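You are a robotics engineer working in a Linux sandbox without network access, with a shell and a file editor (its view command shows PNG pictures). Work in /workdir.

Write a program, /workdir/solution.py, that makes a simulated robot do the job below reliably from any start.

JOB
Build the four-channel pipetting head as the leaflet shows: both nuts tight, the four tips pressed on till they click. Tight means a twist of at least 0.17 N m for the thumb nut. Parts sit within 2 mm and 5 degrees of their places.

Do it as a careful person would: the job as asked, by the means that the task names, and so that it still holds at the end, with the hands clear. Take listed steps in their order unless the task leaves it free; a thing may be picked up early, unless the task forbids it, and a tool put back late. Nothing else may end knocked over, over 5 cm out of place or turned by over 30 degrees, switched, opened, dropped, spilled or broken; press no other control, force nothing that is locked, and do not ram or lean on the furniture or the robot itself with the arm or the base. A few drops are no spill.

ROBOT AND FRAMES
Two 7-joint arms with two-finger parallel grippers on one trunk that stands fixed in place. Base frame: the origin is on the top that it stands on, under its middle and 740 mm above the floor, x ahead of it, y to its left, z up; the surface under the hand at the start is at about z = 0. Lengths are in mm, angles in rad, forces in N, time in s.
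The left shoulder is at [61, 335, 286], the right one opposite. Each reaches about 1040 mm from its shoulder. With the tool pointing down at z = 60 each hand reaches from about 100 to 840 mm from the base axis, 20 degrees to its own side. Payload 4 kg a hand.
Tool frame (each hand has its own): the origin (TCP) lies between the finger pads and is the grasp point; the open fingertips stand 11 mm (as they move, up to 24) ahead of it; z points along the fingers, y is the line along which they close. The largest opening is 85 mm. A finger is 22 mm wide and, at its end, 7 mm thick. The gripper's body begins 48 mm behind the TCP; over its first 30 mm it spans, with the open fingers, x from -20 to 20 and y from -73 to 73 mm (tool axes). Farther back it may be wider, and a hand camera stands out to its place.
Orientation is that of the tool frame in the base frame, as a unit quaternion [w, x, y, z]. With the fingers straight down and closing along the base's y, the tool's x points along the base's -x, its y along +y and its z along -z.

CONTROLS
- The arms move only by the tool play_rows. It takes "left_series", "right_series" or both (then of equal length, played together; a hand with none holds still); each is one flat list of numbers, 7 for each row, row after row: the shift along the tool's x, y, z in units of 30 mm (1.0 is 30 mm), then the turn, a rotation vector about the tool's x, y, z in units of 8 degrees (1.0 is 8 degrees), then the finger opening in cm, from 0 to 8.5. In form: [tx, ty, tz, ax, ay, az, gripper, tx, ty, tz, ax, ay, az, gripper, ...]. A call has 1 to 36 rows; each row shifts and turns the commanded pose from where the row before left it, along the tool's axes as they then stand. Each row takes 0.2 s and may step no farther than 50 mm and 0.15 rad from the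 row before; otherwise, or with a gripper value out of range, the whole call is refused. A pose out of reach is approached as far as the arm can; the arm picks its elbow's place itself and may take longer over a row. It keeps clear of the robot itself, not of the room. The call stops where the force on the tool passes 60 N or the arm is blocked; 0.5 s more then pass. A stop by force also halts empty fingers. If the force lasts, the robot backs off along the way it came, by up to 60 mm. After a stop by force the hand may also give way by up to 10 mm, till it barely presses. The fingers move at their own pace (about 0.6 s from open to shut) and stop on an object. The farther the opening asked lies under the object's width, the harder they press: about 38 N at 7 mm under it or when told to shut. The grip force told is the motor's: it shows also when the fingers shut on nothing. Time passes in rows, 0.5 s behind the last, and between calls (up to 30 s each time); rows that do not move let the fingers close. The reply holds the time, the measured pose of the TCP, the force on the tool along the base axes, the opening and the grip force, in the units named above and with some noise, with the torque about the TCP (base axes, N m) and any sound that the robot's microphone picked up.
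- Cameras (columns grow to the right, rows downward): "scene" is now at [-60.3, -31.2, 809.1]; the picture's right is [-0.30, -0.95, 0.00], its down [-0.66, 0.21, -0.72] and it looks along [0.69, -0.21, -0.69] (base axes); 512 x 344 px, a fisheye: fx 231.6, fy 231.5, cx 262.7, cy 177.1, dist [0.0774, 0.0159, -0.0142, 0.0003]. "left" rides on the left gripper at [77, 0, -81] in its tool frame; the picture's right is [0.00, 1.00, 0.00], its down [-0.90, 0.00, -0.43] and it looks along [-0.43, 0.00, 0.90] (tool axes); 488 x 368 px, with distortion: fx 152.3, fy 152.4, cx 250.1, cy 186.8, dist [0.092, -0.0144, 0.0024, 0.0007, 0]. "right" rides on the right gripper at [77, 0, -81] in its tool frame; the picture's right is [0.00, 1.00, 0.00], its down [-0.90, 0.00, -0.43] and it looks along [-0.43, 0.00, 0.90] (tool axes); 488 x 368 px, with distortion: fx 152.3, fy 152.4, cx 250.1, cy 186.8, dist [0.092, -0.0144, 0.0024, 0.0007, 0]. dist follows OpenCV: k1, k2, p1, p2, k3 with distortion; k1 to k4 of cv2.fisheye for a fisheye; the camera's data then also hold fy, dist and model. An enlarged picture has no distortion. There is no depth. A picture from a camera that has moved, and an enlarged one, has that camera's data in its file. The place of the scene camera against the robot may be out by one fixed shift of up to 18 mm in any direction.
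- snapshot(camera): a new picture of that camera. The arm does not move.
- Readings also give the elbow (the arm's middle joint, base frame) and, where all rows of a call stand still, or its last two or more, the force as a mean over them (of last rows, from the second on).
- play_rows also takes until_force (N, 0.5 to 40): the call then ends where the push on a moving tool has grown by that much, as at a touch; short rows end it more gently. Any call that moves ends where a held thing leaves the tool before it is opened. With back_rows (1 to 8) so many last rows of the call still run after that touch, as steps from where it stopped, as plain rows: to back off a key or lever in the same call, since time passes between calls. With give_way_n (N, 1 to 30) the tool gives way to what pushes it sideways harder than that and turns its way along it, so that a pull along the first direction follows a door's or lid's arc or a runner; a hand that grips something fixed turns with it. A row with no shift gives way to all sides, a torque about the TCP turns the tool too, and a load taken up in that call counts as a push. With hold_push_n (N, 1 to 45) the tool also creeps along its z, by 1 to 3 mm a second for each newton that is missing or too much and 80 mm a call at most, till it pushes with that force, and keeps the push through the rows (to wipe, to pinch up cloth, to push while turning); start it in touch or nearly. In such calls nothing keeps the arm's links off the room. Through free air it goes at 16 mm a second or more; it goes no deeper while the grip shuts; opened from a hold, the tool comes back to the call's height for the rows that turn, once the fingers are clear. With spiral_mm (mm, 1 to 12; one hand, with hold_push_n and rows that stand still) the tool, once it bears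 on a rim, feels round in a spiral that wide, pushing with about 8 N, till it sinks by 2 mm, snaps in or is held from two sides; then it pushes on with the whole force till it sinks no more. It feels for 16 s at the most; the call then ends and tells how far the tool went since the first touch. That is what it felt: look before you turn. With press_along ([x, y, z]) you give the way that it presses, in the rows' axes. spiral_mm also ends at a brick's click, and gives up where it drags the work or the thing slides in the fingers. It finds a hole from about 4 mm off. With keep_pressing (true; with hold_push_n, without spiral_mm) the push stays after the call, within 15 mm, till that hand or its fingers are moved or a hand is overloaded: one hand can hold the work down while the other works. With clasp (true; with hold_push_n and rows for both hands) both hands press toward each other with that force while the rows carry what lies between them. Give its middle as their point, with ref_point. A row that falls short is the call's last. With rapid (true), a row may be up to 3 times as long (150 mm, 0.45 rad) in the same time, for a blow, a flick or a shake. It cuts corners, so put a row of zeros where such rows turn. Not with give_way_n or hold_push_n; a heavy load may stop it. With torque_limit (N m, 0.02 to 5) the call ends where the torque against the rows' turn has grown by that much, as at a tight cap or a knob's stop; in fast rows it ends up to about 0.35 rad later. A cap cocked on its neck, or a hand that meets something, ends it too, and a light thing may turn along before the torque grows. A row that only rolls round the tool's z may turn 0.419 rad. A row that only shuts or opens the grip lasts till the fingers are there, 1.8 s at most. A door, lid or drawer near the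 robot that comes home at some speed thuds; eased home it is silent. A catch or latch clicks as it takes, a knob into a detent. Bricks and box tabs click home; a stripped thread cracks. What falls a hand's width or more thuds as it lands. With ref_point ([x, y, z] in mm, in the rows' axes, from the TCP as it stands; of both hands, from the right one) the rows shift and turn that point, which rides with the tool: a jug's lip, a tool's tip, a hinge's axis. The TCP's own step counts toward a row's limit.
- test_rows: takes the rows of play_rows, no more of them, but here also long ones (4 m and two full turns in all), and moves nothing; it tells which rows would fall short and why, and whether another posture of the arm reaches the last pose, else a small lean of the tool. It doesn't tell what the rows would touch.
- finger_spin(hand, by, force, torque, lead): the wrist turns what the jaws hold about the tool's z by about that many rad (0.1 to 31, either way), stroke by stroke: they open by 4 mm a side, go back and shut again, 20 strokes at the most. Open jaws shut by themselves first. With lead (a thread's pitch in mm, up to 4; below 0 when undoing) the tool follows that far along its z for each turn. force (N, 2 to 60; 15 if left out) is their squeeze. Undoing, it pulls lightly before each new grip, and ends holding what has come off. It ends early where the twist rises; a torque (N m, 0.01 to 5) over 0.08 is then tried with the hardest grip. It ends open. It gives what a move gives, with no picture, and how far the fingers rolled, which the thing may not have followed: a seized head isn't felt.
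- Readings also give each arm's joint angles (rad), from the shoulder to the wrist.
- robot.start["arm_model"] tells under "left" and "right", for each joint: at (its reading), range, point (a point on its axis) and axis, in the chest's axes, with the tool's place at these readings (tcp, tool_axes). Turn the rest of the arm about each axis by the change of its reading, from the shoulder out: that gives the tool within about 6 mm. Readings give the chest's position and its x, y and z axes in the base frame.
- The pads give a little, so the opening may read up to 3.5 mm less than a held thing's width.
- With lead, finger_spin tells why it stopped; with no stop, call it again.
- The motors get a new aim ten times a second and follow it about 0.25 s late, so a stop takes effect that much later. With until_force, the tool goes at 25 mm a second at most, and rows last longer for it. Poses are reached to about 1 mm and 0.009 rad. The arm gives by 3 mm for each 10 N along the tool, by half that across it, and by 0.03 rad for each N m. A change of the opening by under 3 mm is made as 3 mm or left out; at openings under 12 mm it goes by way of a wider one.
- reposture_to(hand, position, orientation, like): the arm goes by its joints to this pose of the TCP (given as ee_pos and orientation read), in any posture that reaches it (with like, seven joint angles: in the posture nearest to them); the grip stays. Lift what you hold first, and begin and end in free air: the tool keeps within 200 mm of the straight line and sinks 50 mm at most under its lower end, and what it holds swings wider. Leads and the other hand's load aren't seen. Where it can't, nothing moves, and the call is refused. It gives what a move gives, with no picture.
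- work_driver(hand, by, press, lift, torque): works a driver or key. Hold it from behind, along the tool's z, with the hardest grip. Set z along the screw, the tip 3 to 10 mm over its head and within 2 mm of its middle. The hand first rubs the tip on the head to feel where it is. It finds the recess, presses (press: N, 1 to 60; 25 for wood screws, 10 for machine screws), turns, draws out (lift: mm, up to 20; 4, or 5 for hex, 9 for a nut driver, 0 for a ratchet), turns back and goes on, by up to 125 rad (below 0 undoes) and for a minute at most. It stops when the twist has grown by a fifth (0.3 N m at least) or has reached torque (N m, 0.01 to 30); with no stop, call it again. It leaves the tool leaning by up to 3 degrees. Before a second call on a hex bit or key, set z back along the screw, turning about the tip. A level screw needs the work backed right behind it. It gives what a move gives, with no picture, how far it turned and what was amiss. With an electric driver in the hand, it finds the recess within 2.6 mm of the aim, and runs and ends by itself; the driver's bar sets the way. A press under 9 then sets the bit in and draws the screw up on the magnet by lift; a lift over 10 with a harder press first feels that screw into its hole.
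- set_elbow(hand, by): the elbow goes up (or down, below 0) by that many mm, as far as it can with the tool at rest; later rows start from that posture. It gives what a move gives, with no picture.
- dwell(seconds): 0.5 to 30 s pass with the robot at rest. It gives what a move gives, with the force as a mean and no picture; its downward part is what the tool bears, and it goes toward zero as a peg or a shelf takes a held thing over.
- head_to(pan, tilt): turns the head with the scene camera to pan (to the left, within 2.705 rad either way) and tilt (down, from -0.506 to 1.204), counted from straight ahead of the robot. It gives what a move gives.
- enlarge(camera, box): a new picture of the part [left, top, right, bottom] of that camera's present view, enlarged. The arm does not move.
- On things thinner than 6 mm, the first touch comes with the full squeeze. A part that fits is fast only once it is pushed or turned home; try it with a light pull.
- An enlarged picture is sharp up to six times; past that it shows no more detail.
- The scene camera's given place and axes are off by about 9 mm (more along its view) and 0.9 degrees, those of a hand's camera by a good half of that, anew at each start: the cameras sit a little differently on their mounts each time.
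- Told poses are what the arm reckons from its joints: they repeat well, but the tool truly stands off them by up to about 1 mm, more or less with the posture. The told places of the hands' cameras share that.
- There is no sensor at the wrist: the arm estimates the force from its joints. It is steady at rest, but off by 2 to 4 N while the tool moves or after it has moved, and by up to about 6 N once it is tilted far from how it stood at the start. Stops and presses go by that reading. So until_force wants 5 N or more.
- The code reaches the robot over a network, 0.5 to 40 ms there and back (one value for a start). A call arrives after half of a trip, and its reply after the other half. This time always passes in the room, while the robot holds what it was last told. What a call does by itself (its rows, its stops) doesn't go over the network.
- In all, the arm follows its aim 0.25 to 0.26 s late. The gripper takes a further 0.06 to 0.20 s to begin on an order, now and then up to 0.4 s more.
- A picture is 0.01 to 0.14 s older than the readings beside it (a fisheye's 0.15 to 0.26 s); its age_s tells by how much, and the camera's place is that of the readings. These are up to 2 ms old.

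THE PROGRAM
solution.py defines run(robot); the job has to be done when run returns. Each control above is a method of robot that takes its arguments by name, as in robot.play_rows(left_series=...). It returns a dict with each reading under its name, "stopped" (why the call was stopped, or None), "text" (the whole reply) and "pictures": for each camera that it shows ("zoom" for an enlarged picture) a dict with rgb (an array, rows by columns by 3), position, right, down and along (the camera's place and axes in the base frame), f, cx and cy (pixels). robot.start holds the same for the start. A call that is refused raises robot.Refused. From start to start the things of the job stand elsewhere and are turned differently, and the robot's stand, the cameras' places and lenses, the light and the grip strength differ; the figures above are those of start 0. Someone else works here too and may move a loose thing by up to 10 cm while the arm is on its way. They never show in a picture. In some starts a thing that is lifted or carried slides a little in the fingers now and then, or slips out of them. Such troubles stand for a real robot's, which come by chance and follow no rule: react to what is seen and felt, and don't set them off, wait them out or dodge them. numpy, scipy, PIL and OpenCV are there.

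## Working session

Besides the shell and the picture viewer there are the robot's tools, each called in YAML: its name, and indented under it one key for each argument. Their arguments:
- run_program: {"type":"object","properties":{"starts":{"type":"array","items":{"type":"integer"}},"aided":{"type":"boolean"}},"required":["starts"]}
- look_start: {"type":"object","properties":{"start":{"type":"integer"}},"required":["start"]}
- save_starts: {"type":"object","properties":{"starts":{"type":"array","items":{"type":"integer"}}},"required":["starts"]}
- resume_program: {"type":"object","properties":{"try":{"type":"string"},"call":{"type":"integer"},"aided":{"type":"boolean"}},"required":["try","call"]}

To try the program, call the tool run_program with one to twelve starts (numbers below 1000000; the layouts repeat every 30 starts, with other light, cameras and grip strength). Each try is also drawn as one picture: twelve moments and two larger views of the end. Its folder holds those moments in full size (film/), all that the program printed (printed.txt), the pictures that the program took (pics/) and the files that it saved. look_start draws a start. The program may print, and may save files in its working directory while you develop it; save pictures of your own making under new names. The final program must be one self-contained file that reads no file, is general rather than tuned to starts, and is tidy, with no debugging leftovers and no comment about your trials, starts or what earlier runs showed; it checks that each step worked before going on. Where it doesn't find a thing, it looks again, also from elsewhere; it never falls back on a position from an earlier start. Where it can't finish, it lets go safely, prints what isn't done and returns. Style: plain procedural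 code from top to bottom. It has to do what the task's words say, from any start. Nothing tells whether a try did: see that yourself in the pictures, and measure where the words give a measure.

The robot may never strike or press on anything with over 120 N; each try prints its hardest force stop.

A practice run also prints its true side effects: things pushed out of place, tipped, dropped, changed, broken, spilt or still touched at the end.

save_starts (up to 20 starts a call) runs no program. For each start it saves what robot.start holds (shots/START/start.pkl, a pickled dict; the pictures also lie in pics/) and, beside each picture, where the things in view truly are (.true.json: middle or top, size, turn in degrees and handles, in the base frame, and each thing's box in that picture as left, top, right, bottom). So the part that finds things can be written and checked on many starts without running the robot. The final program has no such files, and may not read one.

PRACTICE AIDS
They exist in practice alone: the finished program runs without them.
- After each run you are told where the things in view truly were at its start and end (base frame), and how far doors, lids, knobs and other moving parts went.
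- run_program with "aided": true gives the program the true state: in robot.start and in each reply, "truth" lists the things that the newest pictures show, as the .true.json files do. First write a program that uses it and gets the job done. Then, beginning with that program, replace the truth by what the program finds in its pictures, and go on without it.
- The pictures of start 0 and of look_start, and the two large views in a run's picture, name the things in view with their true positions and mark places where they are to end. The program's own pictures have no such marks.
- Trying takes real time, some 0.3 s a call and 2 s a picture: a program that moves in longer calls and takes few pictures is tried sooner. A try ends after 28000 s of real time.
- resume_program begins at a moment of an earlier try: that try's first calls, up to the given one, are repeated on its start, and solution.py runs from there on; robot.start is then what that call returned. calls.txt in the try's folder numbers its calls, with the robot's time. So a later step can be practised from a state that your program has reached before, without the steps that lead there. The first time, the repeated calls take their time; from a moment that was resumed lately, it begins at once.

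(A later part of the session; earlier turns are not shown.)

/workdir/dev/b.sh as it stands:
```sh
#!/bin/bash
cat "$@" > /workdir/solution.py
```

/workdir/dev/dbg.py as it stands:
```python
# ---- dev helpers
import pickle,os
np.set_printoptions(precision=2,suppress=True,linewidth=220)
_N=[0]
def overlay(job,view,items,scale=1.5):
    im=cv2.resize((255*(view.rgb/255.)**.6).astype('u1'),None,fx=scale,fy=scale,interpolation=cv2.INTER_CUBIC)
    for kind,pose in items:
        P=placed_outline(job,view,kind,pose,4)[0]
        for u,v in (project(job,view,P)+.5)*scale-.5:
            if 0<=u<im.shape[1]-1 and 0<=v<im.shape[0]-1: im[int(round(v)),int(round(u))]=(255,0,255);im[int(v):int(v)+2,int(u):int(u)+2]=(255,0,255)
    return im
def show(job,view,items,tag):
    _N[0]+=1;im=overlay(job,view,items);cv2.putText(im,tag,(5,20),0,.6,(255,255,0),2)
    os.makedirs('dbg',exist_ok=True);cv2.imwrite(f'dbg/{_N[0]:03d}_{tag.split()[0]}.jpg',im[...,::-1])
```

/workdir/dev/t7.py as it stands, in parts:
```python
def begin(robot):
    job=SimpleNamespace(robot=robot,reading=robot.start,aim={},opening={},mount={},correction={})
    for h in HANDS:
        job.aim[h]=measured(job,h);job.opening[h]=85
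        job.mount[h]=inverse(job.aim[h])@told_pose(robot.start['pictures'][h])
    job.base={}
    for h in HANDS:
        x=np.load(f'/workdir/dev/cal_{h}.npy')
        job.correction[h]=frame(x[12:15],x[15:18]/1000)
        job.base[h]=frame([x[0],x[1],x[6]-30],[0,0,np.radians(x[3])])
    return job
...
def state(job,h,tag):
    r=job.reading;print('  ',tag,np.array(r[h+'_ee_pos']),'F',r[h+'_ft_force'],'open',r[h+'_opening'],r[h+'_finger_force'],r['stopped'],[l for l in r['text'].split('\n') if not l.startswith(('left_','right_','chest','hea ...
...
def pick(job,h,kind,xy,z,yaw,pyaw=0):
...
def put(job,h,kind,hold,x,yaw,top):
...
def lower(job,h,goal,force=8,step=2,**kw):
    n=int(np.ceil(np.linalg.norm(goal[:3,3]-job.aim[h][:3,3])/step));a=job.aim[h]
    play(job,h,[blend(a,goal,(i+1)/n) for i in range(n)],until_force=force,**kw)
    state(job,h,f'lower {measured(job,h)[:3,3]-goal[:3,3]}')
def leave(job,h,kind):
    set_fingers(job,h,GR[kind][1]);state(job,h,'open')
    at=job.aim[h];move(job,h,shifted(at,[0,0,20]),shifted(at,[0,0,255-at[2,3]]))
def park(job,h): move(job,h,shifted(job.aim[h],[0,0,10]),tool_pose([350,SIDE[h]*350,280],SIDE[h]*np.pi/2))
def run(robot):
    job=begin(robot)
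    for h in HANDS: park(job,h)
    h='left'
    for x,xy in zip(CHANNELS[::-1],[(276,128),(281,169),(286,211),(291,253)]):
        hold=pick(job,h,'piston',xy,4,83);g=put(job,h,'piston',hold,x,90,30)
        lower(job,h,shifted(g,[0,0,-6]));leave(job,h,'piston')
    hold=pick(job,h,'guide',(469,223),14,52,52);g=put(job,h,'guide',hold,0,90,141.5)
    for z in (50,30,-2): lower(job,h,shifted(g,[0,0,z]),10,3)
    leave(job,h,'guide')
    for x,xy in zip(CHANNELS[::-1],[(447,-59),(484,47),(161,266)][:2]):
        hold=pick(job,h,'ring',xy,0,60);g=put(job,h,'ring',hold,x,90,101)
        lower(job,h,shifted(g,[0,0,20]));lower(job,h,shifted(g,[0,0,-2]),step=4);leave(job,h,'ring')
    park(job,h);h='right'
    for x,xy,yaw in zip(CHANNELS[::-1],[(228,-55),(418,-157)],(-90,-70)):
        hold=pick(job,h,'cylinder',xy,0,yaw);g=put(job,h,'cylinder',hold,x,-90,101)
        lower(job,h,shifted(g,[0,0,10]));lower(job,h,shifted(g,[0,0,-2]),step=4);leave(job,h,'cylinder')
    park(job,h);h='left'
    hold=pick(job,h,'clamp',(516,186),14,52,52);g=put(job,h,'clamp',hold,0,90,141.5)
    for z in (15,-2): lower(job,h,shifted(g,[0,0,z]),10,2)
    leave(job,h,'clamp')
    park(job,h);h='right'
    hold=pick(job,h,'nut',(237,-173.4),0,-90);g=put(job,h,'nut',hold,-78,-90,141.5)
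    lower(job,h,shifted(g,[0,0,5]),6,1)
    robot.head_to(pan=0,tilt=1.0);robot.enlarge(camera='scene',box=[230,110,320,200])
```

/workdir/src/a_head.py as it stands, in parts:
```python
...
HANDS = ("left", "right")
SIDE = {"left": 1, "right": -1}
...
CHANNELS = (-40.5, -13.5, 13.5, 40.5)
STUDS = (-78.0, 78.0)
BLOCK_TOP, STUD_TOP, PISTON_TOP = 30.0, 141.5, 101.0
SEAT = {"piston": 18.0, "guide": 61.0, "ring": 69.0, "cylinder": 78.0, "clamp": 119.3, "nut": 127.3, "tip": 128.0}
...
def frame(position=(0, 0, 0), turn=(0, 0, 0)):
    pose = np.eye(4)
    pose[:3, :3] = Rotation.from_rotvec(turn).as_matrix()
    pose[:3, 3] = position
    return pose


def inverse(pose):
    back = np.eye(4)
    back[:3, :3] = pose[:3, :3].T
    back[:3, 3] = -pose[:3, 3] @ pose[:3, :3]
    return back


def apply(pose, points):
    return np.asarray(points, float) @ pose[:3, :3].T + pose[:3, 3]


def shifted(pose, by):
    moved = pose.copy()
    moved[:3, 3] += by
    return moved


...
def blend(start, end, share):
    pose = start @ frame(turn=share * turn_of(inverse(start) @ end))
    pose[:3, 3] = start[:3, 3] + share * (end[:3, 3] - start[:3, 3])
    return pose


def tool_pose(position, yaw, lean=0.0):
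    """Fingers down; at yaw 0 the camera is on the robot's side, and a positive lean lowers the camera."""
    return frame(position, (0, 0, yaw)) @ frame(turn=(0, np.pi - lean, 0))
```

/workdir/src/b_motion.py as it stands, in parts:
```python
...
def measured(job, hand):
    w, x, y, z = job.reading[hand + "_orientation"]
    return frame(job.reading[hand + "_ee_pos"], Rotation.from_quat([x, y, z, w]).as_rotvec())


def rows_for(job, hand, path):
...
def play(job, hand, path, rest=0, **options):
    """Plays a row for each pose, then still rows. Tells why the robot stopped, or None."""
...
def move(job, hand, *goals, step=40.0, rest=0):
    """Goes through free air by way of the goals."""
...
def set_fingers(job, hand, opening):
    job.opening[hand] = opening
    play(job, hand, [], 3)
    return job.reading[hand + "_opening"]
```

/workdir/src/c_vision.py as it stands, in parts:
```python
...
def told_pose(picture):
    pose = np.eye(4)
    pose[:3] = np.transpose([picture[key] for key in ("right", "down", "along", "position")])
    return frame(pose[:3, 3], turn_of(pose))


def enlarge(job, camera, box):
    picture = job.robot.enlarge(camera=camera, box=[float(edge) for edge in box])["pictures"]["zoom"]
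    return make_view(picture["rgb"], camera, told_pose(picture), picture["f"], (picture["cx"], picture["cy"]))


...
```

```bash
cd /workdir && ls runs/012_start0 runs/012_start0/dbg runs/012_start0/pics | head -120; tail -30 runs/012_start0/printed.txt; cat dev/mont.py
```

```text
runs/012_start0:
calls.txt
dbg
film
film.png
pics
printed.txt
solution.py

runs/012_start0/dbg:
001_piston.jpg
002_piston.jpg
003_piston.jpg
004_piston.jpg
005_piston.jpg
006_piston.jpg
007_piston.jpg
008_piston.jpg
009_guide.jpg
010_guide.jpg
011_ring.jpg
012_ring.jpg
013_ring.jpg
014_ring.jpg
015_cylinder.jpg
016_cylinder.jpg
017_cylinder.jpg
018_cylinder.jpg
019_clamp.jpg
020_clamp.jpg
021_nut.jpg
022_nut.jpg

runs/012_start0/pics:
000_left.json
000_left.png
000_right.json
000_right.png
000_scene.json
000_scene.png
005_zoom.json
005_zoom.png
010_zoom.json
010_zoom.png
020_zoom.json
020_zoom.png
025_zoom.json
025_zoom.png
034_zoom.json
034_zoom.png
039_zoom.json
039_zoom.png
049_zoom.json
049_zoom.png
054_zoom.json
054_zoom.png
064_zoom.json
064_zoom.png
069_zoom.json
069_zoom.png
081_zoom.json
081_zoom.png
085_zoom.json
085_zoom.png
095_zoom.json
095_zoom.png
100_zoom.json
100_zoom.png
111_zoom.json
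111_zoom.png
116_zoom.json
116_zoom.png
125_zoom.json
125_zoom.png
130_zoom.json
130_zoom.png
140_zoom.json
140_zoom.png
145_zoom.json
145_zoom.png
155_zoom.json
155_zoom.png
160_zoom.json
160_zoom.png
165_zoom.json
165_zoom.png
   hover ring err [-0.48 -0.01 -0.5 ] [329.2 -29.5 131.9] F [0.0, 1.3, -0.5] open 15.9 25.9 None []
   lower [-0.28 -0.11 -0.1 ] [329.4 -29.6 116.3] F [1.3, 0.8, 0.3] open 15.9 25.4 None []
   lower [ 0.12 -0.21  2.9 ] [329.8 -29.7  97.3] F [0.5, 3.6, 6.9] open 15.9 25.9 None []
   open [329.5 -29.6  97.3] F [0.5, 2.0, -0.1] open 29.6 0.1 None []
cylinder seen [1.52 0.74 0.  ] 0.61 0.77
   grip [229.1 -54.5  43.4] F [0.7, 0.9, 0.8] open 15.6 27.3 None []
   hold [ 0.36  0.   44.66] seen [-1.91 -0.3  45.49] [ -4.07 -11.53  -0.01] 0.69
   hover cylinder err [-0.29  0.15 -0.3 ] [331.8  -4.  148.1] F [0.7, 1.8, -0.8] open 15.6 27.1 None []
   lower [ 0.01  0.15 -0.1 ] [332.1  -4.  131.3] F [0.8, 0.8, 0.5] open 15.6 27.2 None []
   lower [0.21 0.35 3.1 ] [332.3  -3.8 122.5] F [0.5, -1.1, 7.9] open 15.6 26.7 None []
   open [332.2  -3.8 122.4] F [0.9, 0.5, 0.0] open 29.6 0.1 None []
cylinder seen [1.97 0.59 0.  ] 0.63 0.76
   grip [ 419.4 -156.7   42.7] F [1.1, 1.8, -0.9] open 15.6 26.2 None []
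   hold [ 0.08  0.   43.96] seen [-1.72 -0.22 44.02] [  1.16 -17.48   0.02] 0.69
   hover cylinder err [ 0.01 -0.63 -0.3 ] [332.  -31.5 147.4] F [-0.3, 1.4, -1.2] open 15.6 25.8 None []
   lower [ 0.61 -0.13  0.2 ] [332.6 -31.  130.9] F [0.3, 1.9, -0.7] open 15.6 26.2 None []
   lower [0.21 0.37 3.1 ] [332.2 -30.5 121.8] F [-0.4, 1.5, 0.2] open 15.6 25.8 stopped in row 3 (right hand): the force on the tool changed by as much as was asked; the commanded pose now lies on the row's line, as far along as the tool got ["stopped in row 3 (right hand): the force on the tool changed by as much as was asked; the commanded pose now lies on the row's line, as far along as the tool got"]
   open [332.2 -30.5 121.7] F [-0.2, 1.4, -0.5] open 30.0 0.2 None []
clamp seen [-0.35  1.98  0.  ] 0.64 0.75
   grip [515.5 187.5  36. ] F [0.0, -0.1, 0.3] open 30.0 37.9 None []
   hold [-0.51  0.   20.66] seen [-0.16  1.28 21.89] [0.03 2.75 0.3 ] 0.71
   hover clamp err [0.22 0.17 0.1 ] [329.9 -43.5 167.6] F [0.0, 1.2, -0.1] open 30.0 37.3 None []
   lower [-0.08 -0.03 -1.1 ] [329.6 -43.7 155.2] F [1.0, 1.3, -0.4] open 30.0 37.5 None []
   lower [ 0.12 -0.33  2.5 ] [329.8 -44.  141.8] F [-0.7, 0.8, 3.5] open 30.0 38.0 None []
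   open [329.8 -43.8 141.9] F [0.6, 0.1, 0.6] open 44.8 0.2 None []
nut seen [ 0.04 -1.07  0.  ] 0.57 0.6
   grip [ 236.6 -174.    25.2] F [1.5, 0.9, -1.2] open 23.6 29.5 None []
   hold [-0.47  0.   26.46] seen [-0.19  0.27 25.9 ] [-2.7  -0.08 -0.01] 0.53
   hover nut err [0.12 0.12 0.2 ] [ 331.8 -121.7  170.9] F [1.0, 1.2, -0.2] open 23.6 29.7 None []
   lower [-0.98 -0.88  1.  ] [ 330.7 -122.7  158.5] F [-1.5, -0.3, 1.6] open 23.6 29.3 None []
import sys
from PIL import Image, ImageDraw
def mont(files,out,cols=3,scale=1.0):
    ims=[Image.open(f).convert('RGB') for f in files]
    ims=[i.resize((int(i.width*scale),int(i.height*scale)),Image.LANCZOS) for i in ims]
    w=max(i.width for i in ims);h=max(i.height for i in ims)
    rows=(len(ims)+cols-1)//cols
    M=Image.new('RGB',(w*cols,h*rows))
    for k,i in enumerate(ims):
        d=ImageDraw.Draw(i); d.text((3,3),files[k].split('/')[-1],fill=(255,255,0))
        M.paste(i,((k%cols)*w,(k//cols)*h))
    M.save(out)
if __name__=='__main__':
    mont(sys.argv[4:],sys.argv[1],int(sys.argv[2]),float(sys.argv[3]))
```

View /workdir/start0/pics/000_scene.png

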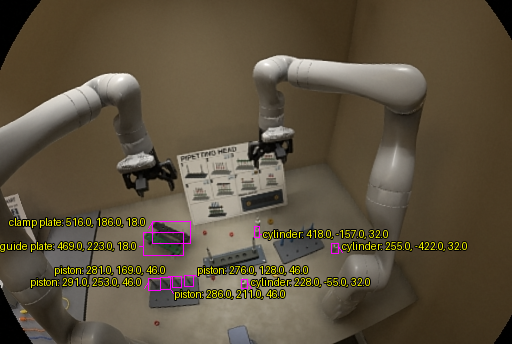

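```bash
cd /workdir && python3 dev/mont.py pics/m.png 4 0.55 runs/012_start0/dbg/0{01,02,09,10,11,12,15,16,19,20,21,22}*.jpg && cat runs/012_start0/calls.txt | tail -8
```

```text
126 265.7 s play_rows
127 267.6 s play_rows
128 267.6 s enlarge
129 272.2 s play_rows
130 273.5 s play_rows
131 276.8 s play_rows
132 278.1 s head_to
133 278.1 s enlarge
```

View /workdir/pics/m.png

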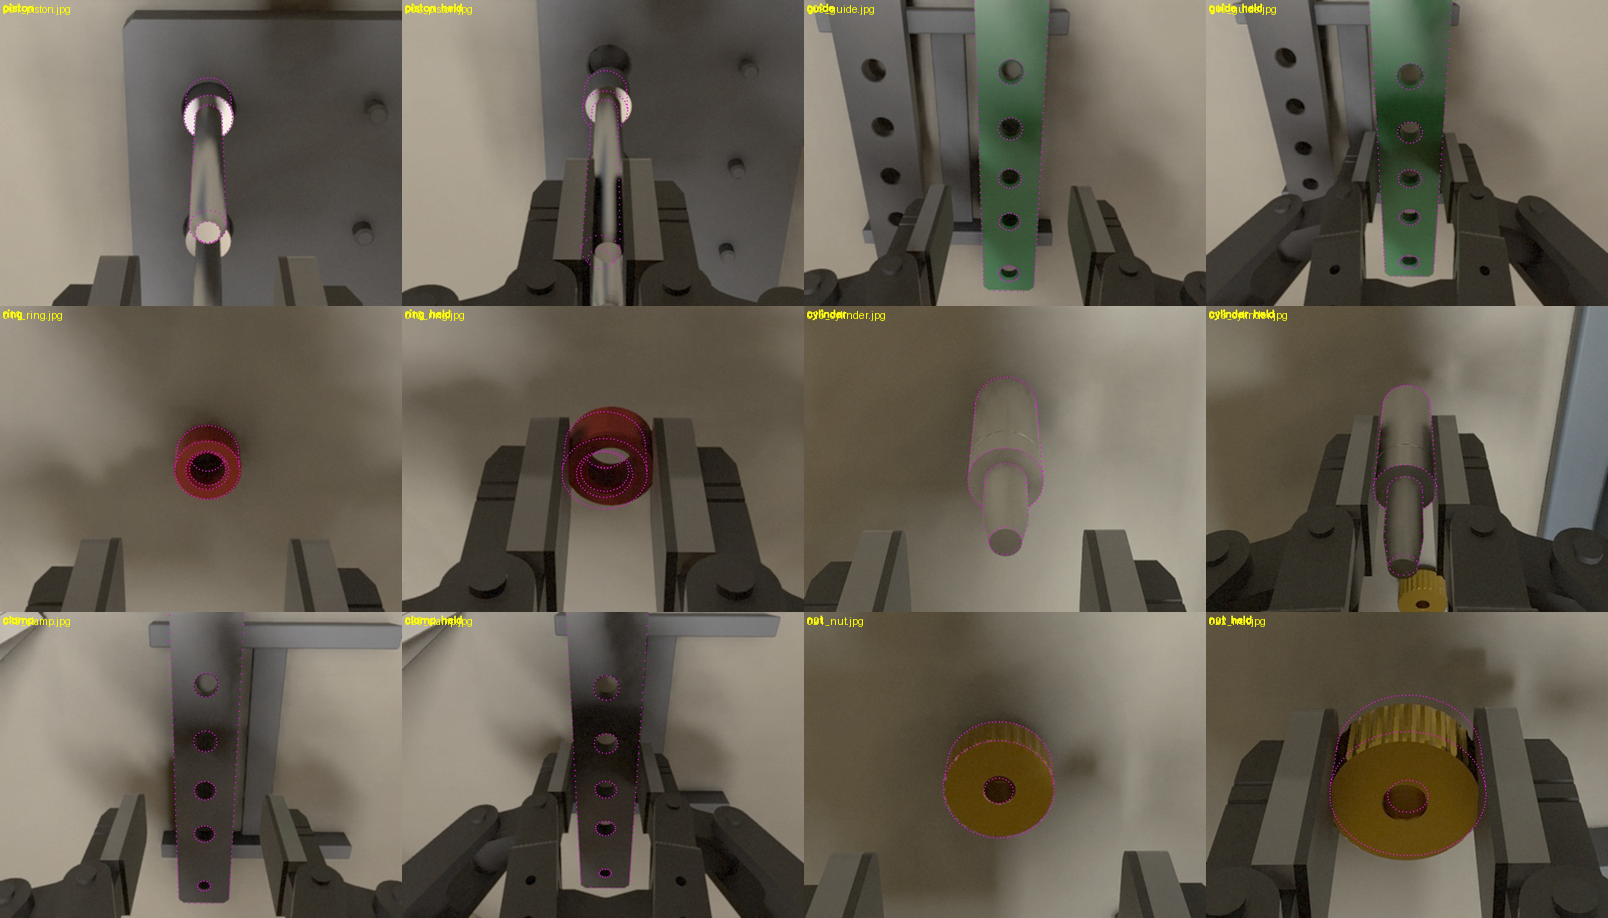

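```bash
cd /workdir && sed -i 's/PISTON_TOP = 30.0, 141.5, 101.0/PISTON_TOP = 30.0, 141.5, 103.0/; s/^SEAT = .*/SEAT = {"piston": 20.0, "guide": 62.0, "ring": 70.0, "cylinder": 79.0, "clamp": 120.0, "nut": 128.0, "tip": 128.0}/' src/a_head.py && python3 - <<'E'
s=open('dev/t7.py').read()
s=s[:s.index('def run(robot)')]
s=s.replace("job=SimpleNamespace(robot=robot,reading=robot.start,aim={},opening={},mount={},correction={})","robot.start=pickle.load(open('/workdir/shots/0/start.pkl','rb'));job=SimpleNamespace(robot=robot,reading=robot.start,aim={},opening={},mount={},correction={})")
s=s.replace("    job.base={}\n","    job.base={};job.reading=robot.dwell(seconds=.5)\n    for h in HANDS: job.aim[h]=measured(job,h)\n")
open('dev/tlib.py','w').write(s)
open('dev/t8.py','w').write('''
def run(robot):
    job=begin(robot);h='right';job.opening[h]=17
    g=shifted(job.aim[h],[0,0,-8]);lower(job,h,g,6,1)
    for i in range(3):
        job.reading=robot.finger_spin(hand=h,by=31,force=15,torque=0.25,lead=1.0)
        state(job,h,'spin');print(job.reading['clock'],job.reading[h+'_torque'],job.reading[h+'_joint angles'],job.reading[h+'_orientation'])
        if job.reading['stopped'] or 'twist' in job.reading['text']: break
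    print(job.reading['text'])
    robot.snapshot(camera=h);robot.enlarge(camera='scene',box=[230,110,320,200])
''')
E
dev/b.sh src/a_head.py src/b_motion.py src/c_vision.py dev/dbg.py dev/tlib.py dev/t8.py; ls shots/0
```

```text
pics
start.pkl
```

resume_program:
  try: "012_start0"
  call: 133

```text
start 0: the program ran to its end; ended at 451 s after 7 calls; force stops 0; side effects: none; picture: runs/013_start0/film.png
truly, at the start (base frame, mm): piston middle [291.0, 253.0, 46.0], turned 83.0 degrees; seal ring middle [282.0, 45.0, 8.0], turned -56.0 degrees; cylinder middle [255.0, -422.0, 32.0], turned -51.0 degrees; piston middle [286.0, 211.0, 46.0], turned 83.0 degrees; seal ring middle [447.0, -59.0, 5.0], turned 108.0 degrees; cylinder middle [418.0, -157.0, 32.0], turned -79.0 degrees; piston middle [281.0, 169.0, 46.0], turned 83.0 degrees; cylinder middle [228.0, -55.0, 32.0], turned -164.0 degrees; piston middle [276.0, 128.0, 46.0], turned 83.0 degrees; seal ring middle [484.0, 47.0, 5.0], turned -108.0 degrees; cylinder middle [456.0, -173.0, 32.0], turned -114.0 degrees; guide plate middle [469.0, 223.0, 18.0], turned -128.0 degrees; clamp plate middle [516.0, 186.0, 18.0], turned -128.0 degrees; pipette tip middle [341.0, -235.0, 54.0], turned 95.0 degrees; pipette tip middle [345.0, -277.0, 54.0], turned 95.0 degrees; pipette tip middle [349.0, -319.0, 54.0], turned 95.0 degrees
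truly, at the end (base frame, mm): piston middle [330.0, -85.0, 62.0], turned 90.0 degrees; seal ring middle [282.0, 45.0, 8.0], turned -56.0 degrees; piston middle [330.0, -58.0, 62.0], turned 90.0 degrees; seal ring middle [330.0, -4.0, 75.0], turned 138.0 degrees; cylinder middle [330.0, -31.0, 111.0], turned -98.0 degrees; piston middle [330.0, -31.0, 62.0], turned 90.0 degrees; cylinder middle [330.0, -4.0, 111.0], turned -164.0 degrees; piston middle [330.0, -4.0, 62.0], turned 90.0 degrees; seal ring middle [330.0, -31.0, 75.0], turned -78.0 degrees; cylinder middle [456.0, -173.0, 32.0], turned -114.0 degrees; guide plate middle [330.0, -45.0, 66.0], turned -90.0 degrees; clamp plate middle [330.0, -45.0, 124.0], turned -90.0 degrees; pipette tip middle [341.0, -235.0, 54.0], turned 95.0 degrees; pipette tip middle [345.0, -277.0, 54.0], turned 95.0 degrees; pipette tip middle [349.0, -319.0, 54.0], turned 95.0 degrees; pipette tip middle [352.0, -361.0, 54.0], turned 95.0 degrees
   lower [0. 0. 8.] [ 330.6 -122.5  158.6] F [1.0, 1.3, 0.8] open 23.6 29.5 stopped in row 3 (right hand): the force on the tool changed by as much as was asked; the commanded pose now lies on the row's line, as far along as the tool got ["stopped in row 3 (right hand): the force on the tool changed by as much as was asked; the commanded pose now lies on the row's line, as far along as the tool got"]
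   spin [ 330.3 -123.2  154.5] F [1.3, 1.5, -0.1] open 35.2 0.1 None ['fingers rolled: 17.628', 'strokes: 6']
343.5 [-0.55, 0.06, -0.02] [-1.634, -1.206, -1.208, 2.059, -1.082, 1.682, -2.852] [0.008, 0.18, 0.984, -0.001]
   spin [ 331. -123.  152.] F [0.6, 0.6, -0.9] open 35.2 0.1 None ['fingers rolled: 15.708', 'strokes: 6']
413.9 [-0.21, 0.02, -0.13] [-1.639, -1.206, -1.227, 2.046, -1.075, 1.679, -2.878] [0.001, 0.186, 0.983, -0.008]
   spin [ 330.5 -122.5  152. ] F [1.3, 1.1, -0.6] open 35.2 0.1 the twist at the wrist rose to the torque asked for ['fingers rolled: 4.398', 'strokes: 4', 'stopped: the twist at the wrist rose to the torque asked for']
450.9 [-0.31, 0.22, -0.09] [-1.583, -0.791, -1.62, 2.049, -0.85, 1.199, -0.691] [0.005, 0.872, -0.489, 0.005]
clock: 450.9
left_ee_pos: [348.7, 349.7, 279.3]
left_orientation: [0.0, 0.708, -0.707, -0.001]
left_ft_force: [0.7, 1.4, 0.3]
left_mean force: [0.69, 1.45, 0.36]
left_torque: [0.07, -0.32, 0.07]
left_opening: 44.8
left_finger_force: 0.1
left_joint angles: [-0.127, -0.003, -0.056, 1.958, 0.002, 1.185, 1.641]
left_elbow: [57.1, 335.0, 707.0]
right_ee_pos: [330.5, -122.5, 152.0]
right_orientation: [0.005, 0.872, -0.489, 0.005]
right_ft_force: [1.3, 1.1, -0.6]
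right_mean force: [1.36, 1.04, -0.74]
right_torque: [-0.31, 0.22, -0.09]
right_opening: 35.2
right_finger_force: 0.1
right_joint angles: [-1.583, -0.791, -1.62, 2.049, -0.85, 1.199, -0.691]
right_elbow: [52.0, -26.9, 578.2]
chest position: [-0.0, 0.0, 285.7]
chest axes: [[1.0, 0.0, 0.0], [0.0, 1.0, 0.0], [0.0, 0.0, 1.0]]
head pan, tilt: [0.002, 1.0]
fingers rolled: 4.398
strokes: 4
stopped: the twist at the wrist rose to the torque asked for
```

```bash
cd /workdir; tail -9 runs/013_start0/calls.txt; grep -n "hover nut" -B3 runs/012_start0/printed.txt | head; ls runs/013_start0/pics | tail -4; cat > dev/t8.py <<'E'
def run(robot):
    job=begin(robot);h='right';job.opening[h]=35
    r=robot.dwell(seconds=.5);print(r[h+'_torque'])
    set_fingers(job,h,0);state(job,h,'shut');print(job.reading[h+'_torque'])
    for i in range(14):
        play(job,h,[job.aim[h]@frame(turn=(0,0,0.03))],1)
        r=job.reading;print(i,r[h+'_torque'],r[h+'_joint angles'][6],[l for l in r['text'].split('\n') if not l.startswith(('left_','right_','chest','head','clock'))])
    set_fingers(job,h,40)
    at=job.aim[h];move(job,h,shifted(at,[0,0,20]),shifted(at,[0,0,255-at[2,3]]))
    job.reading=robot.reposture_to(hand=h,position=[350,-300,280],orientation=[0,.707,.707,0],like=[-0.396, 0.503, -1.002, 1.44, 0.422, 1.424, 1.0]);job.aim[h]=measured(job,h)
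    print(job.reading['clock'],job.reading[h+'_joint angles'],job.reading[h+'_elbow'])
    for x,xy in zip(CHANNELS[::-1],[(341,-235),(345,-277)]):
        hold=pick(job,h,'tip',xy,12,-85);g=put(job,h,'tip',hold,x,-90,142.5)
        lower(job,h,shifted(g,[0,0,-2]),6,1)
        for i in range(10):
            play(job,h,[shifted(job.aim[h],[0,0,-1])],2);state(job,h,f'press {(measured(job,h)@hold)[2,3]-job.base[h][2,3]:.1f}')
            if job.reading[h+'_ft_force'][2]>32: break
        leave(job,h,'tip')
    robot.enlarge(camera='scene',box=[230,110,320,200])
E
dev/b.sh src/a_head.py src/b_motion.py src/c_vision.py dev/dbg.py dev/tlib.py dev/t8.py
```

```text
132 278.1 s head_to
133 278.1 s enlarge
134 279.1 s dwell
135 280.3 s play_rows
136 343.5 s finger_spin
137 413.9 s finger_spin
138 450.9 s finger_spin
139 450.9 s snapshot
140 450.9 s enlarge
68-nut seen [ 0.04 -1.07  0.  ] 0.57 0.6
69-   grip [ 236.6 -174.    25.2] F [1.5, 0.9, -1.2] open 23.6 29.5 None []
70-   hold [-0.47  0.   26.46] seen [-0.19  0.27 25.9 ] [-2.7  -0.08 -0.01] 0.53
71:   hover nut err [0.12 0.12 0.2 ] [ 331.8 -121.7  170.9] F [1.0, 1.2, -0.2] open 23.6 29.7 None []
175_right.json
175_right.png
176_zoom.json
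176_zoom.png
```

resume_program:
  try: "013_start0"
  call: 140

```text
start 0: the program ran to its end; ended at 550 s after 63 calls; force stops 0; side effects: none; picture: runs/014_start0/film.png
truly, at the start (base frame, mm): piston middle [291.0, 253.0, 46.0], turned 83.0 degrees; seal ring middle [282.0, 45.0, 8.0], turned -56.0 degrees; cylinder middle [255.0, -422.0, 32.0], turned -51.0 degrees; piston middle [286.0, 211.0, 46.0], turned 83.0 degrees; seal ring middle [447.0, -59.0, 5.0], turned 108.0 degrees; cylinder middle [418.0, -157.0, 32.0], turned -79.0 degrees; piston middle [281.0, 169.0, 46.0], turned 83.0 degrees; cylinder middle [228.0, -55.0, 32.0], turned -164.0 degrees; piston middle [276.0, 128.0, 46.0], turned 83.0 degrees; seal ring middle [484.0, 47.0, 5.0], turned -108.0 degrees; cylinder middle [456.0, -173.0, 32.0], turned -114.0 degrees; guide plate middle [469.0, 223.0, 18.0], turned -128.0 degrees; clamp plate middle [516.0, 186.0, 18.0], turned -128.0 degrees; pipette tip middle [341.0, -235.0, 54.0], turned 95.0 degrees; pipette tip middle [345.0, -277.0, 54.0], turned 95.0 degrees; pipette tip middle [349.0, -319.0, 54.0], turned 95.0 degrees
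truly, at the end (base frame, mm): piston middle [330.0, -85.0, 62.0], turned 90.0 degrees; seal ring middle [282.0, 45.0, 8.0], turned -56.0 degrees; cylinder middle [255.0, -422.0, 32.0], turned -51.0 degrees; piston middle [330.0, -58.0, 62.0], turned 90.0 degrees; seal ring middle [330.0, -4.0, 75.0], turned 137.0 degrees; cylinder middle [330.0, -31.0, 111.0], turned -98.0 degrees; piston middle [330.0, -31.0, 62.0], turned 90.0 degrees; seal ring middle [161.0, 266.0, 5.0], turned 165.0 degrees; cylinder middle [330.0, -4.0, 111.0], turned -165.0 degrees; piston middle [330.0, -4.0, 62.0], turned 90.0 degrees; seal ring middle [330.0, -31.0, 75.0], turned -78.0 degrees; cylinder middle [456.0, -173.0, 32.0], turned -114.0 degrees; guide plate middle [330.0, -45.0, 66.0], turned -90.0 degrees; clamp plate middle [330.0, -45.0, 124.0], turned -90.0 degrees; pipette tip middle [330.0, -4.0, 175.0], turned 89.0 degrees; pipette tip middle [331.0, -31.0, 170.0], turned 90.0 degrees
sked; the commanded pose now lies on the row's line, as far along as the tool got"]
   press 137.5 [332.4  -4.  184. ] F [-0.5, -0.3, 0.2] open 11.2 30.3 None []
   press 136.4 [332.2  -4.  182.9] F [-0.3, -0.3, 1.4] open 11.2 29.7 None []
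   press 135.7 [332.1  -4.1 182.2] F [0.1, 0.0, 1.8] open 11.2 30.1 None []
   press 135.2 [332.4  -4.1 181.7] F [-1.1, -0.4, 2.7] open 11.2 29.8 None []
   press 135.1 [332.2  -4.1 181.6] F [-0.3, -0.5, 3.8] open 11.2 30.4 None []
   press 133.9 [332.3  -3.9 180.4] F [-0.4, -0.3, 4.3] open 11.2 30.5 None []
   press 133.4 [332.5  -3.9 179.9] F [-1.8, -0.4, 5.7] open 11.2 30.3 None []
   press 133.1 [332.1  -4.1 179.6] F [-0.9, -0.2, 5.2] open 11.2 29.6 None []
   press 132.5 [332.   -3.8 179. ] F [-1.1, -0.8, 7.5] open 11.2 29.6 None []
   press 132.0 [332.1  -3.8 178.5] F [-2.6, -1.4, 10.3] open 11.2 30.4 None []
   open [332.1  -3.9 178.7] F [1.0, 1.1, -0.7] open 25.6 0.0 None []
tip seen [ 1.71 -0.13  0.  ] 0.56 0.58
   grip [ 346.6 -277.    59.8] F [0.4, 1.0, 0.2] open 11.2 30.4 None []
   hold [ 0.07  0.   49.06] seen [-1.6  -0.83 49.3 ] [18.18 10.29  0.  ] 0.52
   hover tip err [ 0.01 -0.04  0.2 ] [332.  -30.9 194.5] F [-0.5, 0.9, -0.1] open 11.2 29.8 None []
   lower [-0.39 -0.04  7.7 ] [331.6 -30.9 181.5] F [-1.4, -0.1, -0.1] open 11.2 29.8 stopped in row 17 (right hand): the force on the tool changed by as much as was asked; the commanded pose now lies on the row's line, as far along as the tool got ["stopped in row 17 (right hand): the force on the tool changed by as much as was asked; the commanded pose now lies on the row's line, as far along as the tool got"]
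   press 133.6 [331.8 -31.  181.4] F [-1.8, -0.6, 2.5] open 11.2 30.3 None []
   press 133.6 [331.7 -31.  181.4] F [-2.0, -0.8, 4.0] open 11.2 30.1 None []
   press 133.3 [331.7 -30.9 181.1] F [-2.2, -1.2, 5.9] open 11.2 30.2 None []
   press 132.8 [331.7 -30.5 180.6] F [-2.3, -1.7, 8.2] open 11.2 29.9 None []
   press 132.7 [331.7 -30.5 180.5] F [-2.2, -1.7, 8.0] open 11.2 30.0 None []
   press 132.1 [331.9 -30.4 179.9] F [-2.5, -2.1, 9.3] open 11.2 29.9 None []
   press 131.8 [332.  -30.3 179.6] F [-3.1, -2.7, 11.5] open 11.2 29.6 None []
   press 128.2 [331.7 -30.5 176. ] F [-1.7, -1.3, 6.1] open 11.2 30.1 None ['heard: snap']
   press 127.5 [332.  -30.5 175.3] F [-2.8, -1.1, 5.7] open 11.2 30.6 None []
   press 127.5 [331.8 -30.4 175.3] F [-2.3, -1.6, 9.2] open 11.2 29.8 None []
   open [331.7 -30.5 175.3] F [-0.6, 0.5, -0.5] open 25.6 0.0 None []
```

```bash
cd /workdir; cut -c1-260 runs/014_start0/printed.txt
```

```text
[-0.29, 0.2, -0.09]
   shut [ 330.3 -122.5  152.1] F [1.4, 1.1, 1.6] open 23.2 38.0 None []
[-0.31, 0.26, -0.14]
0 [-0.31, 0.11, 0.23] -0.71 ["right joints allow a turn about the tool's z of: [2.793, -4.712]"]
1 [-0.46, 0.24, 0.26] -0.733 ["right joints allow a turn about the tool's z of: [2.793, -4.712]"]
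2 [-0.53, -0.03, 0.28] -0.759 ["right joints allow a turn about the tool's z of: [2.618, -4.712]"]
3 [-0.34, 0.04, 0.29] -0.782 ["right joints allow a turn about the tool's z of: [2.618, -4.712]"]
4 [-0.46, 0.1, 0.39] -0.805 ["right joints allow a turn about the tool's z of: [2.618, -4.712]"]
5 [-0.45, 0.16, 0.4] -0.833 ["right joints allow a turn about the tool's z of: [2.618, -4.712]"]
6 [-0.4, 0.15, 0.36] -0.857 ["right joints allow a turn about the tool's z of: [2.618, -4.887]"]
7 [-0.29, 0.25, 0.27] -0.883 ["right joints allow a turn about the tool's z of: [2.618, -4.887]"]
8 [-0.33, 0.16, 0.31] -0.906 ["right joints allow a turn about the tool's z of: [2.443, -4.887]"]
9 [-0.42, -0.01, 0.28] -0.932 ["right joints allow a turn about the tool's z of: [2.443, -4.887]"]
10 [-0.43, -0.15, 0.24] -0.962 ["right joints allow a turn about the tool's z of: [2.443, -4.887]"]
11 [-0.29, -0.11, 0.15] -0.984 ["right joints allow a turn about the tool's z of: [2.443, -4.887]"]
12 [-0.4, -0.03, 0.14] -1.011 ["right joints allow a turn about the tool's z of: [2.443, -5.061]"]
13 [-0.52, 0.04, 0.13] -1.035 ["right joints allow a turn about the tool's z of: [2.269, -5.061]"]
480.4 [-0.586, 0.021, -0.688, 1.936, 0.012, 1.187, 1.468] [60.1, -338.1, 707.0]
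tip seen [ 1.65 -0.48  0.  ] 0.56 0.55
   grip [ 343.  -235.6   58.5] F [-0.6, 1.0, -0.3] open 11.2 30.3 None []
   hold [ 0.22  0.   47.76] seen [-0.76 -0.61 47.58] [10.87  6.31 -0.07] 0.66
   hover tip err [ 0.21 -0.3   0.5 ] [332.3  -4.3 193.5] F [1.6, -0.2, 0.2] open 11.2 29.6 None []
   lower [-0.19 -0.5  11.6 ] [331.9  -4.5 184.1] F [1.0, 0.0, -0.9] open 11.2 30.2 stopped in row 11 (right hand): the force on the tool changed by as much as was asked; the commanded pose now lies on the row's line, as far along as the tool got ["stopped in r
   press 137.5 [332.4  -4.  184. ] F [-0.5, -0.3, 0.2] open 11.2 30.3 None []
   press 136.4 [332.2  -4.  182.9] F [-0.3, -0.3, 1.4] open 11.2 29.7 None []
   press 135.7 [332.1  -4.1 182.2] F [0.1, 0.0, 1.8] open 11.2 30.1 None []
   press 135.2 [332.4  -4.1 181.7] F [-1.1, -0.4, 2.7] open 11.2 29.8 None []
   press 135.1 [332.2  -4.1 181.6] F [-0.3, -0.5, 3.8] open 11.2 30.4 None []
   press 133.9 [332.3  -3.9 180.4] F [-0.4, -0.3, 4.3] open 11.2 30.5 None []
   press 133.4 [332.5  -3.9 179.9] F [-1.8, -0.4, 5.7] open 11.2 30.3 None []
   press 133.1 [332.1  -4.1 179.6] F [-0.9, -0.2, 5.2] open 11.2 29.6 None []
   press 132.5 [332.   -3.8 179. ] F [-1.1, -0.8, 7.5] open 11.2 29.6 None []
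   press 132.0 [332.1  -3.8 178.5] F [-2.6, -1.4, 10.3] open 11.2 30.4 None []
   open [332.1  -3.9 178.7] F [1.0, 1.1, -0.7] open 25.6 0.0 None []
tip seen [ 1.71 -0.13  0.  ] 0.56 0.58
   grip [ 346.6 -277.    59.8] F [0.4, 1.0, 0.2] open 11.2 30.4 None []
   hold [ 0.07  0.   49.06] seen [-1.6  -0.83 49.3 ] [18.18 10.29  0.  ] 0.52
   hover tip err [ 0.01 -0.04  0.2 ] [332.  -30.9 194.5] F [-0.5, 0.9, -0.1] open 11.2 29.8 None []
   lower [-0.39 -0.04  7.7 ] [331.6 -30.9 181.5] F [-1.4, -0.1, -0.1] open 11.2 29.8 stopped in row 17 (right hand): the force on the tool changed by as much as was asked; the commanded pose now lies on the row's line, as far along as the tool got ["stopped in
   press 133.6 [331.8 -31.  181.4] F [-1.8, -0.6, 2.5] open 11.2 30.3 None []
   press 133.6 [331.7 -31.  181.4] F [-2.0, -0.8, 4.0] open 11.2 30.1 None []
   press 133.3 [331.7 -30.9 181.1] F [-2.2, -1.2, 5.9] open 11.2 30.2 None []
   press 132.8 [331.7 -30.5 180.6] F [-2.3, -1.7, 8.2] open 11.2 29.9 None []
   press 132.7 [331.7 -30.5 180.5] F [-2.2, -1.7, 8.0] open 11.2 30.0 None []
   press 132.1 [331.9 -30.4 179.9] F [-2.5, -2.1, 9.3] open 11.2 29.9 None []
   press 131.8 [332.  -30.3 179.6] F [-3.1, -2.7, 11.5] open 11.2 29.6 None []
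   press 128.2 [331.7 -30.5 176. ] F [-1.7, -1.3, 6.1] open 11.2 30.1 None ['heard: snap']
   press 127.5 [332.  -30.5 175.3] F [-2.8, -1.1, 5.7] open 11.2 30.6 None []
   press 127.5 [331.8 -30.4 175.3] F [-2.3, -1.6, 9.2] open 11.2 29.8 None []
   open [331.7 -30.5 175.3] F [-0.6, 0.5, -0.5] open 25.6 0.0 None []
```

```bash
cd /workdir
grep -rh -i -A3 "test\|fall short\|reach" runs/0{09,10,11}*/printed.txt | cut -c1-400 | head -40; cat shots/0/pics/000_scene.json; python3 - <<'E'
import json,glob
for s in (3,17,1,12):
    for f in glob.glob(f'/workdir/shots/{s}/pics/*scene.true.json'):
        T=json.load(open(f))
        T=T if isinstance(T,list) else T.get('things',T)
        for t in T:
            if 'ring' in str(t) or 'cyl' in str(t): print(s,t)
E
```

```text
{"position": [-60.3, -31.2, 809.1], "right": [-0.2983, -0.9545, 0.0], "down": [-0.6618, 0.2068, -0.7206], "along": [0.6878, -0.215, -0.6933], "f": 231.6, "cx": 262.7, "cy": 177.1, "fy": 231.5, "dist": [0.0774, 0.0159, -0.0142, 0.0003], "model": "fisheye", "age_s": 0.236}3 {'name': 'seal ring', 'centre': [266.0, 59.0, 5.0], 'size': [16.0, 15.0, 9.0], 'yaw': 7.0, 'tilt': 180, 'foot_top_z': [0.0, 9.0]}
3 {'name': 'cylinder', 'centre': [184.0, -14.0, 32.0], 'size': [16.0, 16.0, 63.0], 'yaw': -49.0, 'tilt': 0, 'foot_top_z': [0.0, 63.0]}
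3 {'name': 'seal ring', 'centre': [125.0, 197.0, 5.0], 'size': [16.0, 15.0, 9.0], 'yaw': 112.0, 'tilt': 0, 'foot_top_z': [0.0, 9.0]}
3 {'name': 'cylinder', 'centre': [269.0, -91.0, 32.0], 'size': [16.0, 16.0, 63.0], 'yaw': -100.0, 'tilt': 0, 'foot_top_z': [0.0, 63.0]}
3 {'name': 'seal ring', 'centre': [614.0, 128.0, 5.0], 'size': [16.0, 15.0, 9.0], 'yaw': 130.0, 'tilt': 0, 'foot_top_z': [0.0, 9.0]}
3 {'name': 'cylinder', 'centre': [294.0, -29.0, 40.0], 'size': [16.0, 16.0, 63.0], 'yaw': -59.0, 'tilt': 0, 'foot_top_z': [8.0, 71.0]}
3 {'name': 'seal ring', 'centre': [404.0, 3.0, 5.0], 'size': [16.0, 15.0, 9.0], 'yaw': -66.0, 'tilt': 0, 'foot_top_z': [0.0, 9.0]}
3 {'name': 'cylinder', 'centre': [504.0, -184.0, 32.0], 'size': [16.0, 16.0, 63.0], 'yaw': -98.0, 'tilt': 0, 'foot_top_z': [0.0, 63.0]}
17 {'name': 'seal ring', 'centre': [130.0, 32.0, 17.0], 'size': [16.0, 15.0, 9.0], 'yaw': 35.0, 'tilt': 0, 'foot_top_z': [12.0, 21.0]}
17 {'name': 'cylinder', 'centre': [216.0, -141.0, 32.0], 'size': [16.0, 16.0, 63.0], 'yaw': 84.0, 'tilt': 0, 'foot_top_z': [0.0, 63.0]}
17 {'name': 'seal ring', 'centre': [336.0, -55.0, 5.0], 'size': [16.0, 15.0, 9.0], 'yaw': -100.0, 'tilt': 180, 'foot_top_z': [0.0, 9.0]}
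17 {'name': 'cylinder', 'centre': [634.0, -352.0, 32.0], 'size': [16.0, 16.0, 63.0], 'yaw': 153.0, 'tilt': 0, 'foot_top_z': [0.0, 63.0]}
17 {'name': 'seal ring', 'centre': [159.0, -106.0, 5.0], 'size': [16.0, 15.0, 9.0], 'yaw': 30.0, 'tilt': 0, 'foot_top_z': [0.0, 9.0]}
17 {'name': 'cylinder', 'centre': [600.0, -231.0, 32.0], 'size': [16.0, 16.0, 63.0], 'yaw': 121.0, 'tilt': 0, 'foot_top_z': [0.0, 63.0]}
17 {'name': 'seal ring', 'centre': [307.0, 6.0, 5.0], 'size': [16.0, 15.0, 9.0], 'yaw': 97.0, 'tilt': 0, 'foot_top_z': [0.0, 9.0]}
17 {'name': 'cylinder', 'centre': [294.0, -405.0, 8.0], 'size': [16.0, 16.0, 63.0], 'yaw': 146.0, 'tilt': 90, 'foot_top_z': [-2.0, 17.0], 'box': [351, 182, 366, 191]}
1 {'name': 'seal ring', 'centre': [634.0, 213.0, 5.0], 'size': [16.0, 15.0, 9.0], 'yaw': 39.0, 'tilt': 0, 'foot_top_z': [0.0, 9.0]}
1 {'name': 'cylinder', 'centre': [449.0, 67.0, 32.0], 'size': [16.0, 16.0, 63.0], 'yaw': 113.0, 'tilt': 0, 'foot_top_z': [0.0, 63.0]}
1 {'name': 'seal ring', 'centre': [383.0, 108.0, 8.0], 'size': [16.0, 15.0, 9.0], 'yaw': 59.0, 'tilt': 90, 'foot_top_z': [-3.0, 19.0]}
1 {'name': 'cylinder', 'centre': [333.0, 180.0, 32.0], 'size': [16.0, 16.0, 63.0], 'yaw': -85.0, 'tilt': 0, 'foot_top_z': [0.0, 63.0], 'box': [172, 202, 180, 212]}
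1 {'name': 'seal ring', 'centre': [530.0, 268.0, 5.0], 'size': [16.0, 15.0, 9.0], 'yaw': 129.0, 'tilt': 0, 'foot_top_z': [0.0, 9.0]}
1 {'name': 'cylinder', 'centre': [392.0, -243.0, 32.0], 'size': [16.0, 16.0, 63.0], 'yaw': -113.0, 'tilt': 0, 'foot_top_z': [0.0, 63.0]}
1 {'name': 'seal ring', 'centre': [417.0, 15.0, 5.0], 'size': [16.0, 15.0, 9.0], 'yaw': 130.0, 'tilt': 0, 'foot_top_z': [0.0, 9.0]}
1 {'name': 'cylinder', 'centre': [487.0, -136.0, 32.0], 'size': [16.0, 16.0, 63.0], 'yaw': -96.0, 'tilt': 0, 'foot_top_z': [0.0, 63.0]}
12 {'name': 'seal ring', 'centre': [472.0, -17.0, 5.0], 'size': [16.0, 15.0, 9.0], 'yaw': -115.0, 'tilt': 0, 'foot_top_z': [0.0, 9.0]}
12 {'name': 'cylinder', 'centre': [418.0, -113.0, 8.0], 'size': [16.0, 16.0, 63.0], 'yaw': 91.0, 'tilt': 90, 'foot_top_z': [-2.0, 17.0], 'box': [321, 124, 326, 140]}
12 {'name': 'seal ring', 'centre': [160.0, -40.0, 5.0], 'size': [16.0, 15.0, 9.0], 'yaw': 151.0, 'tilt': 0, 'foot_top_z': [0.0, 9.0]}
12 {'name': 'cylinder', 'centre': [249.0, -6.0, 8.0], 'size': [16.0, 16.0, 63.0], 'yaw': 92.0, 'tilt': 90, 'foot_top_z': [-3.0, 19.0], 'box': [288, 156, 294, 172]}
12 {'name': 'seal ring', 'centre': [132.0, 55.0, 5.0], 'size': [16.0, 15.0, 9.0], 'yaw': 45.0, 'tilt': 0, 'foot_top_z': [0.0, 9.0]}
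12 {'name': 'cylinder', 'centre': [497.0, -152.0, 32.0], 'size': [16.0, 16.0, 63.0], 'yaw': 23.0, 'tilt': 0, 'foot_top_z': [0.0, 63.0], 'box': [332, 109, 340, 121]}
12 {'name': 'seal ring', 'centre': [212.0, -86.0, 5.0], 'size': [16.0, 15.0, 9.0], 'yaw': -103.0, 'tilt': 0, 'foot_top_z': [0.0, 9.0]}
12 {'name': 'cylinder', 'centre': [211.0, -409.0, 32.0], 'size': [16.0, 16.0, 63.0], 'yaw': -132.0, 'tilt': 0, 'foot_top_z': [0.0, 63.0], 'box': [391, 190, 402, 198]}
```

```bash
cd /workdir && cat > dev/t9.py <<'E'
def run(robot):
    job=SimpleNamespace(robot=robot,reading=robot.start,aim={},opening={},mount={},correction={})
    for h in HANDS:
        job.aim[h]=measured(job,h);job.opening[h]=44
    for h in HANDS:
        move(job,h,tool_pose([330,SIDE[h]*420,330],SIDE[h]*np.pi/2))
    r=robot.head_to(pan=0,tilt=1.1)
    robot.dwell(seconds=.5)
    L=robot.snapshot(camera='scene')['pictures']['scene']
    log={'start':robot.start,'lens':L,'tiles':[],'reading':job.reading}
    T=told_pose(L)
    K=np.array([[L['f'],0,L['cx']],[0,L['fy'],L['cy']],[0,0,1]])
    def px(p): return cv2.fisheye.projectPoints(apply(inverse(T),p).reshape(1,1,3),np.zeros(3),np.zeros(3),K,np.array(L['dist'],float))[0].ravel()
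    for x in (50,250,450,690):
        for y in (-465,-155,155,465):
            c=px([x,y,0]);half=np.array([50,33.6])
            c=np.clip(c,half,[512,344]-half)
            log['tiles'].append(robot.enlarge(camera='scene',box=[float(v) for v in (*(c-half),*(c+half))])['pictures']['zoom'])
    c=px([900,0,0]);half=np.array([130,87.]);c=np.clip(c,half,[512,344]-half)
    log['far']=robot.enlarge(camera='scene',box=[float(v) for v in (*(c-half),*(c+half))])['pictures']['zoom']
    h='right'
    a=job.aim[h]
    for goal in (tool_pose([150,-335,30],-1.57),tool_pose([330,-420,330],2.0),tool_pose([300,0,30],-1.5,.8),tool_pose([900,300,30],-1.5)):
        t=robot.test_rows(right_series=rows_for(job,h,[blend(a,goal,.5),goal]));log.setdefault('test',[]).append(t)
    pickle.dump(log,open('survey.pkl','wb'))
E
dev/b.sh src/a_head.py src/b_motion.py src/c_vision.py dev/dbg.py dev/t9.py
```

```text
(no output)
```

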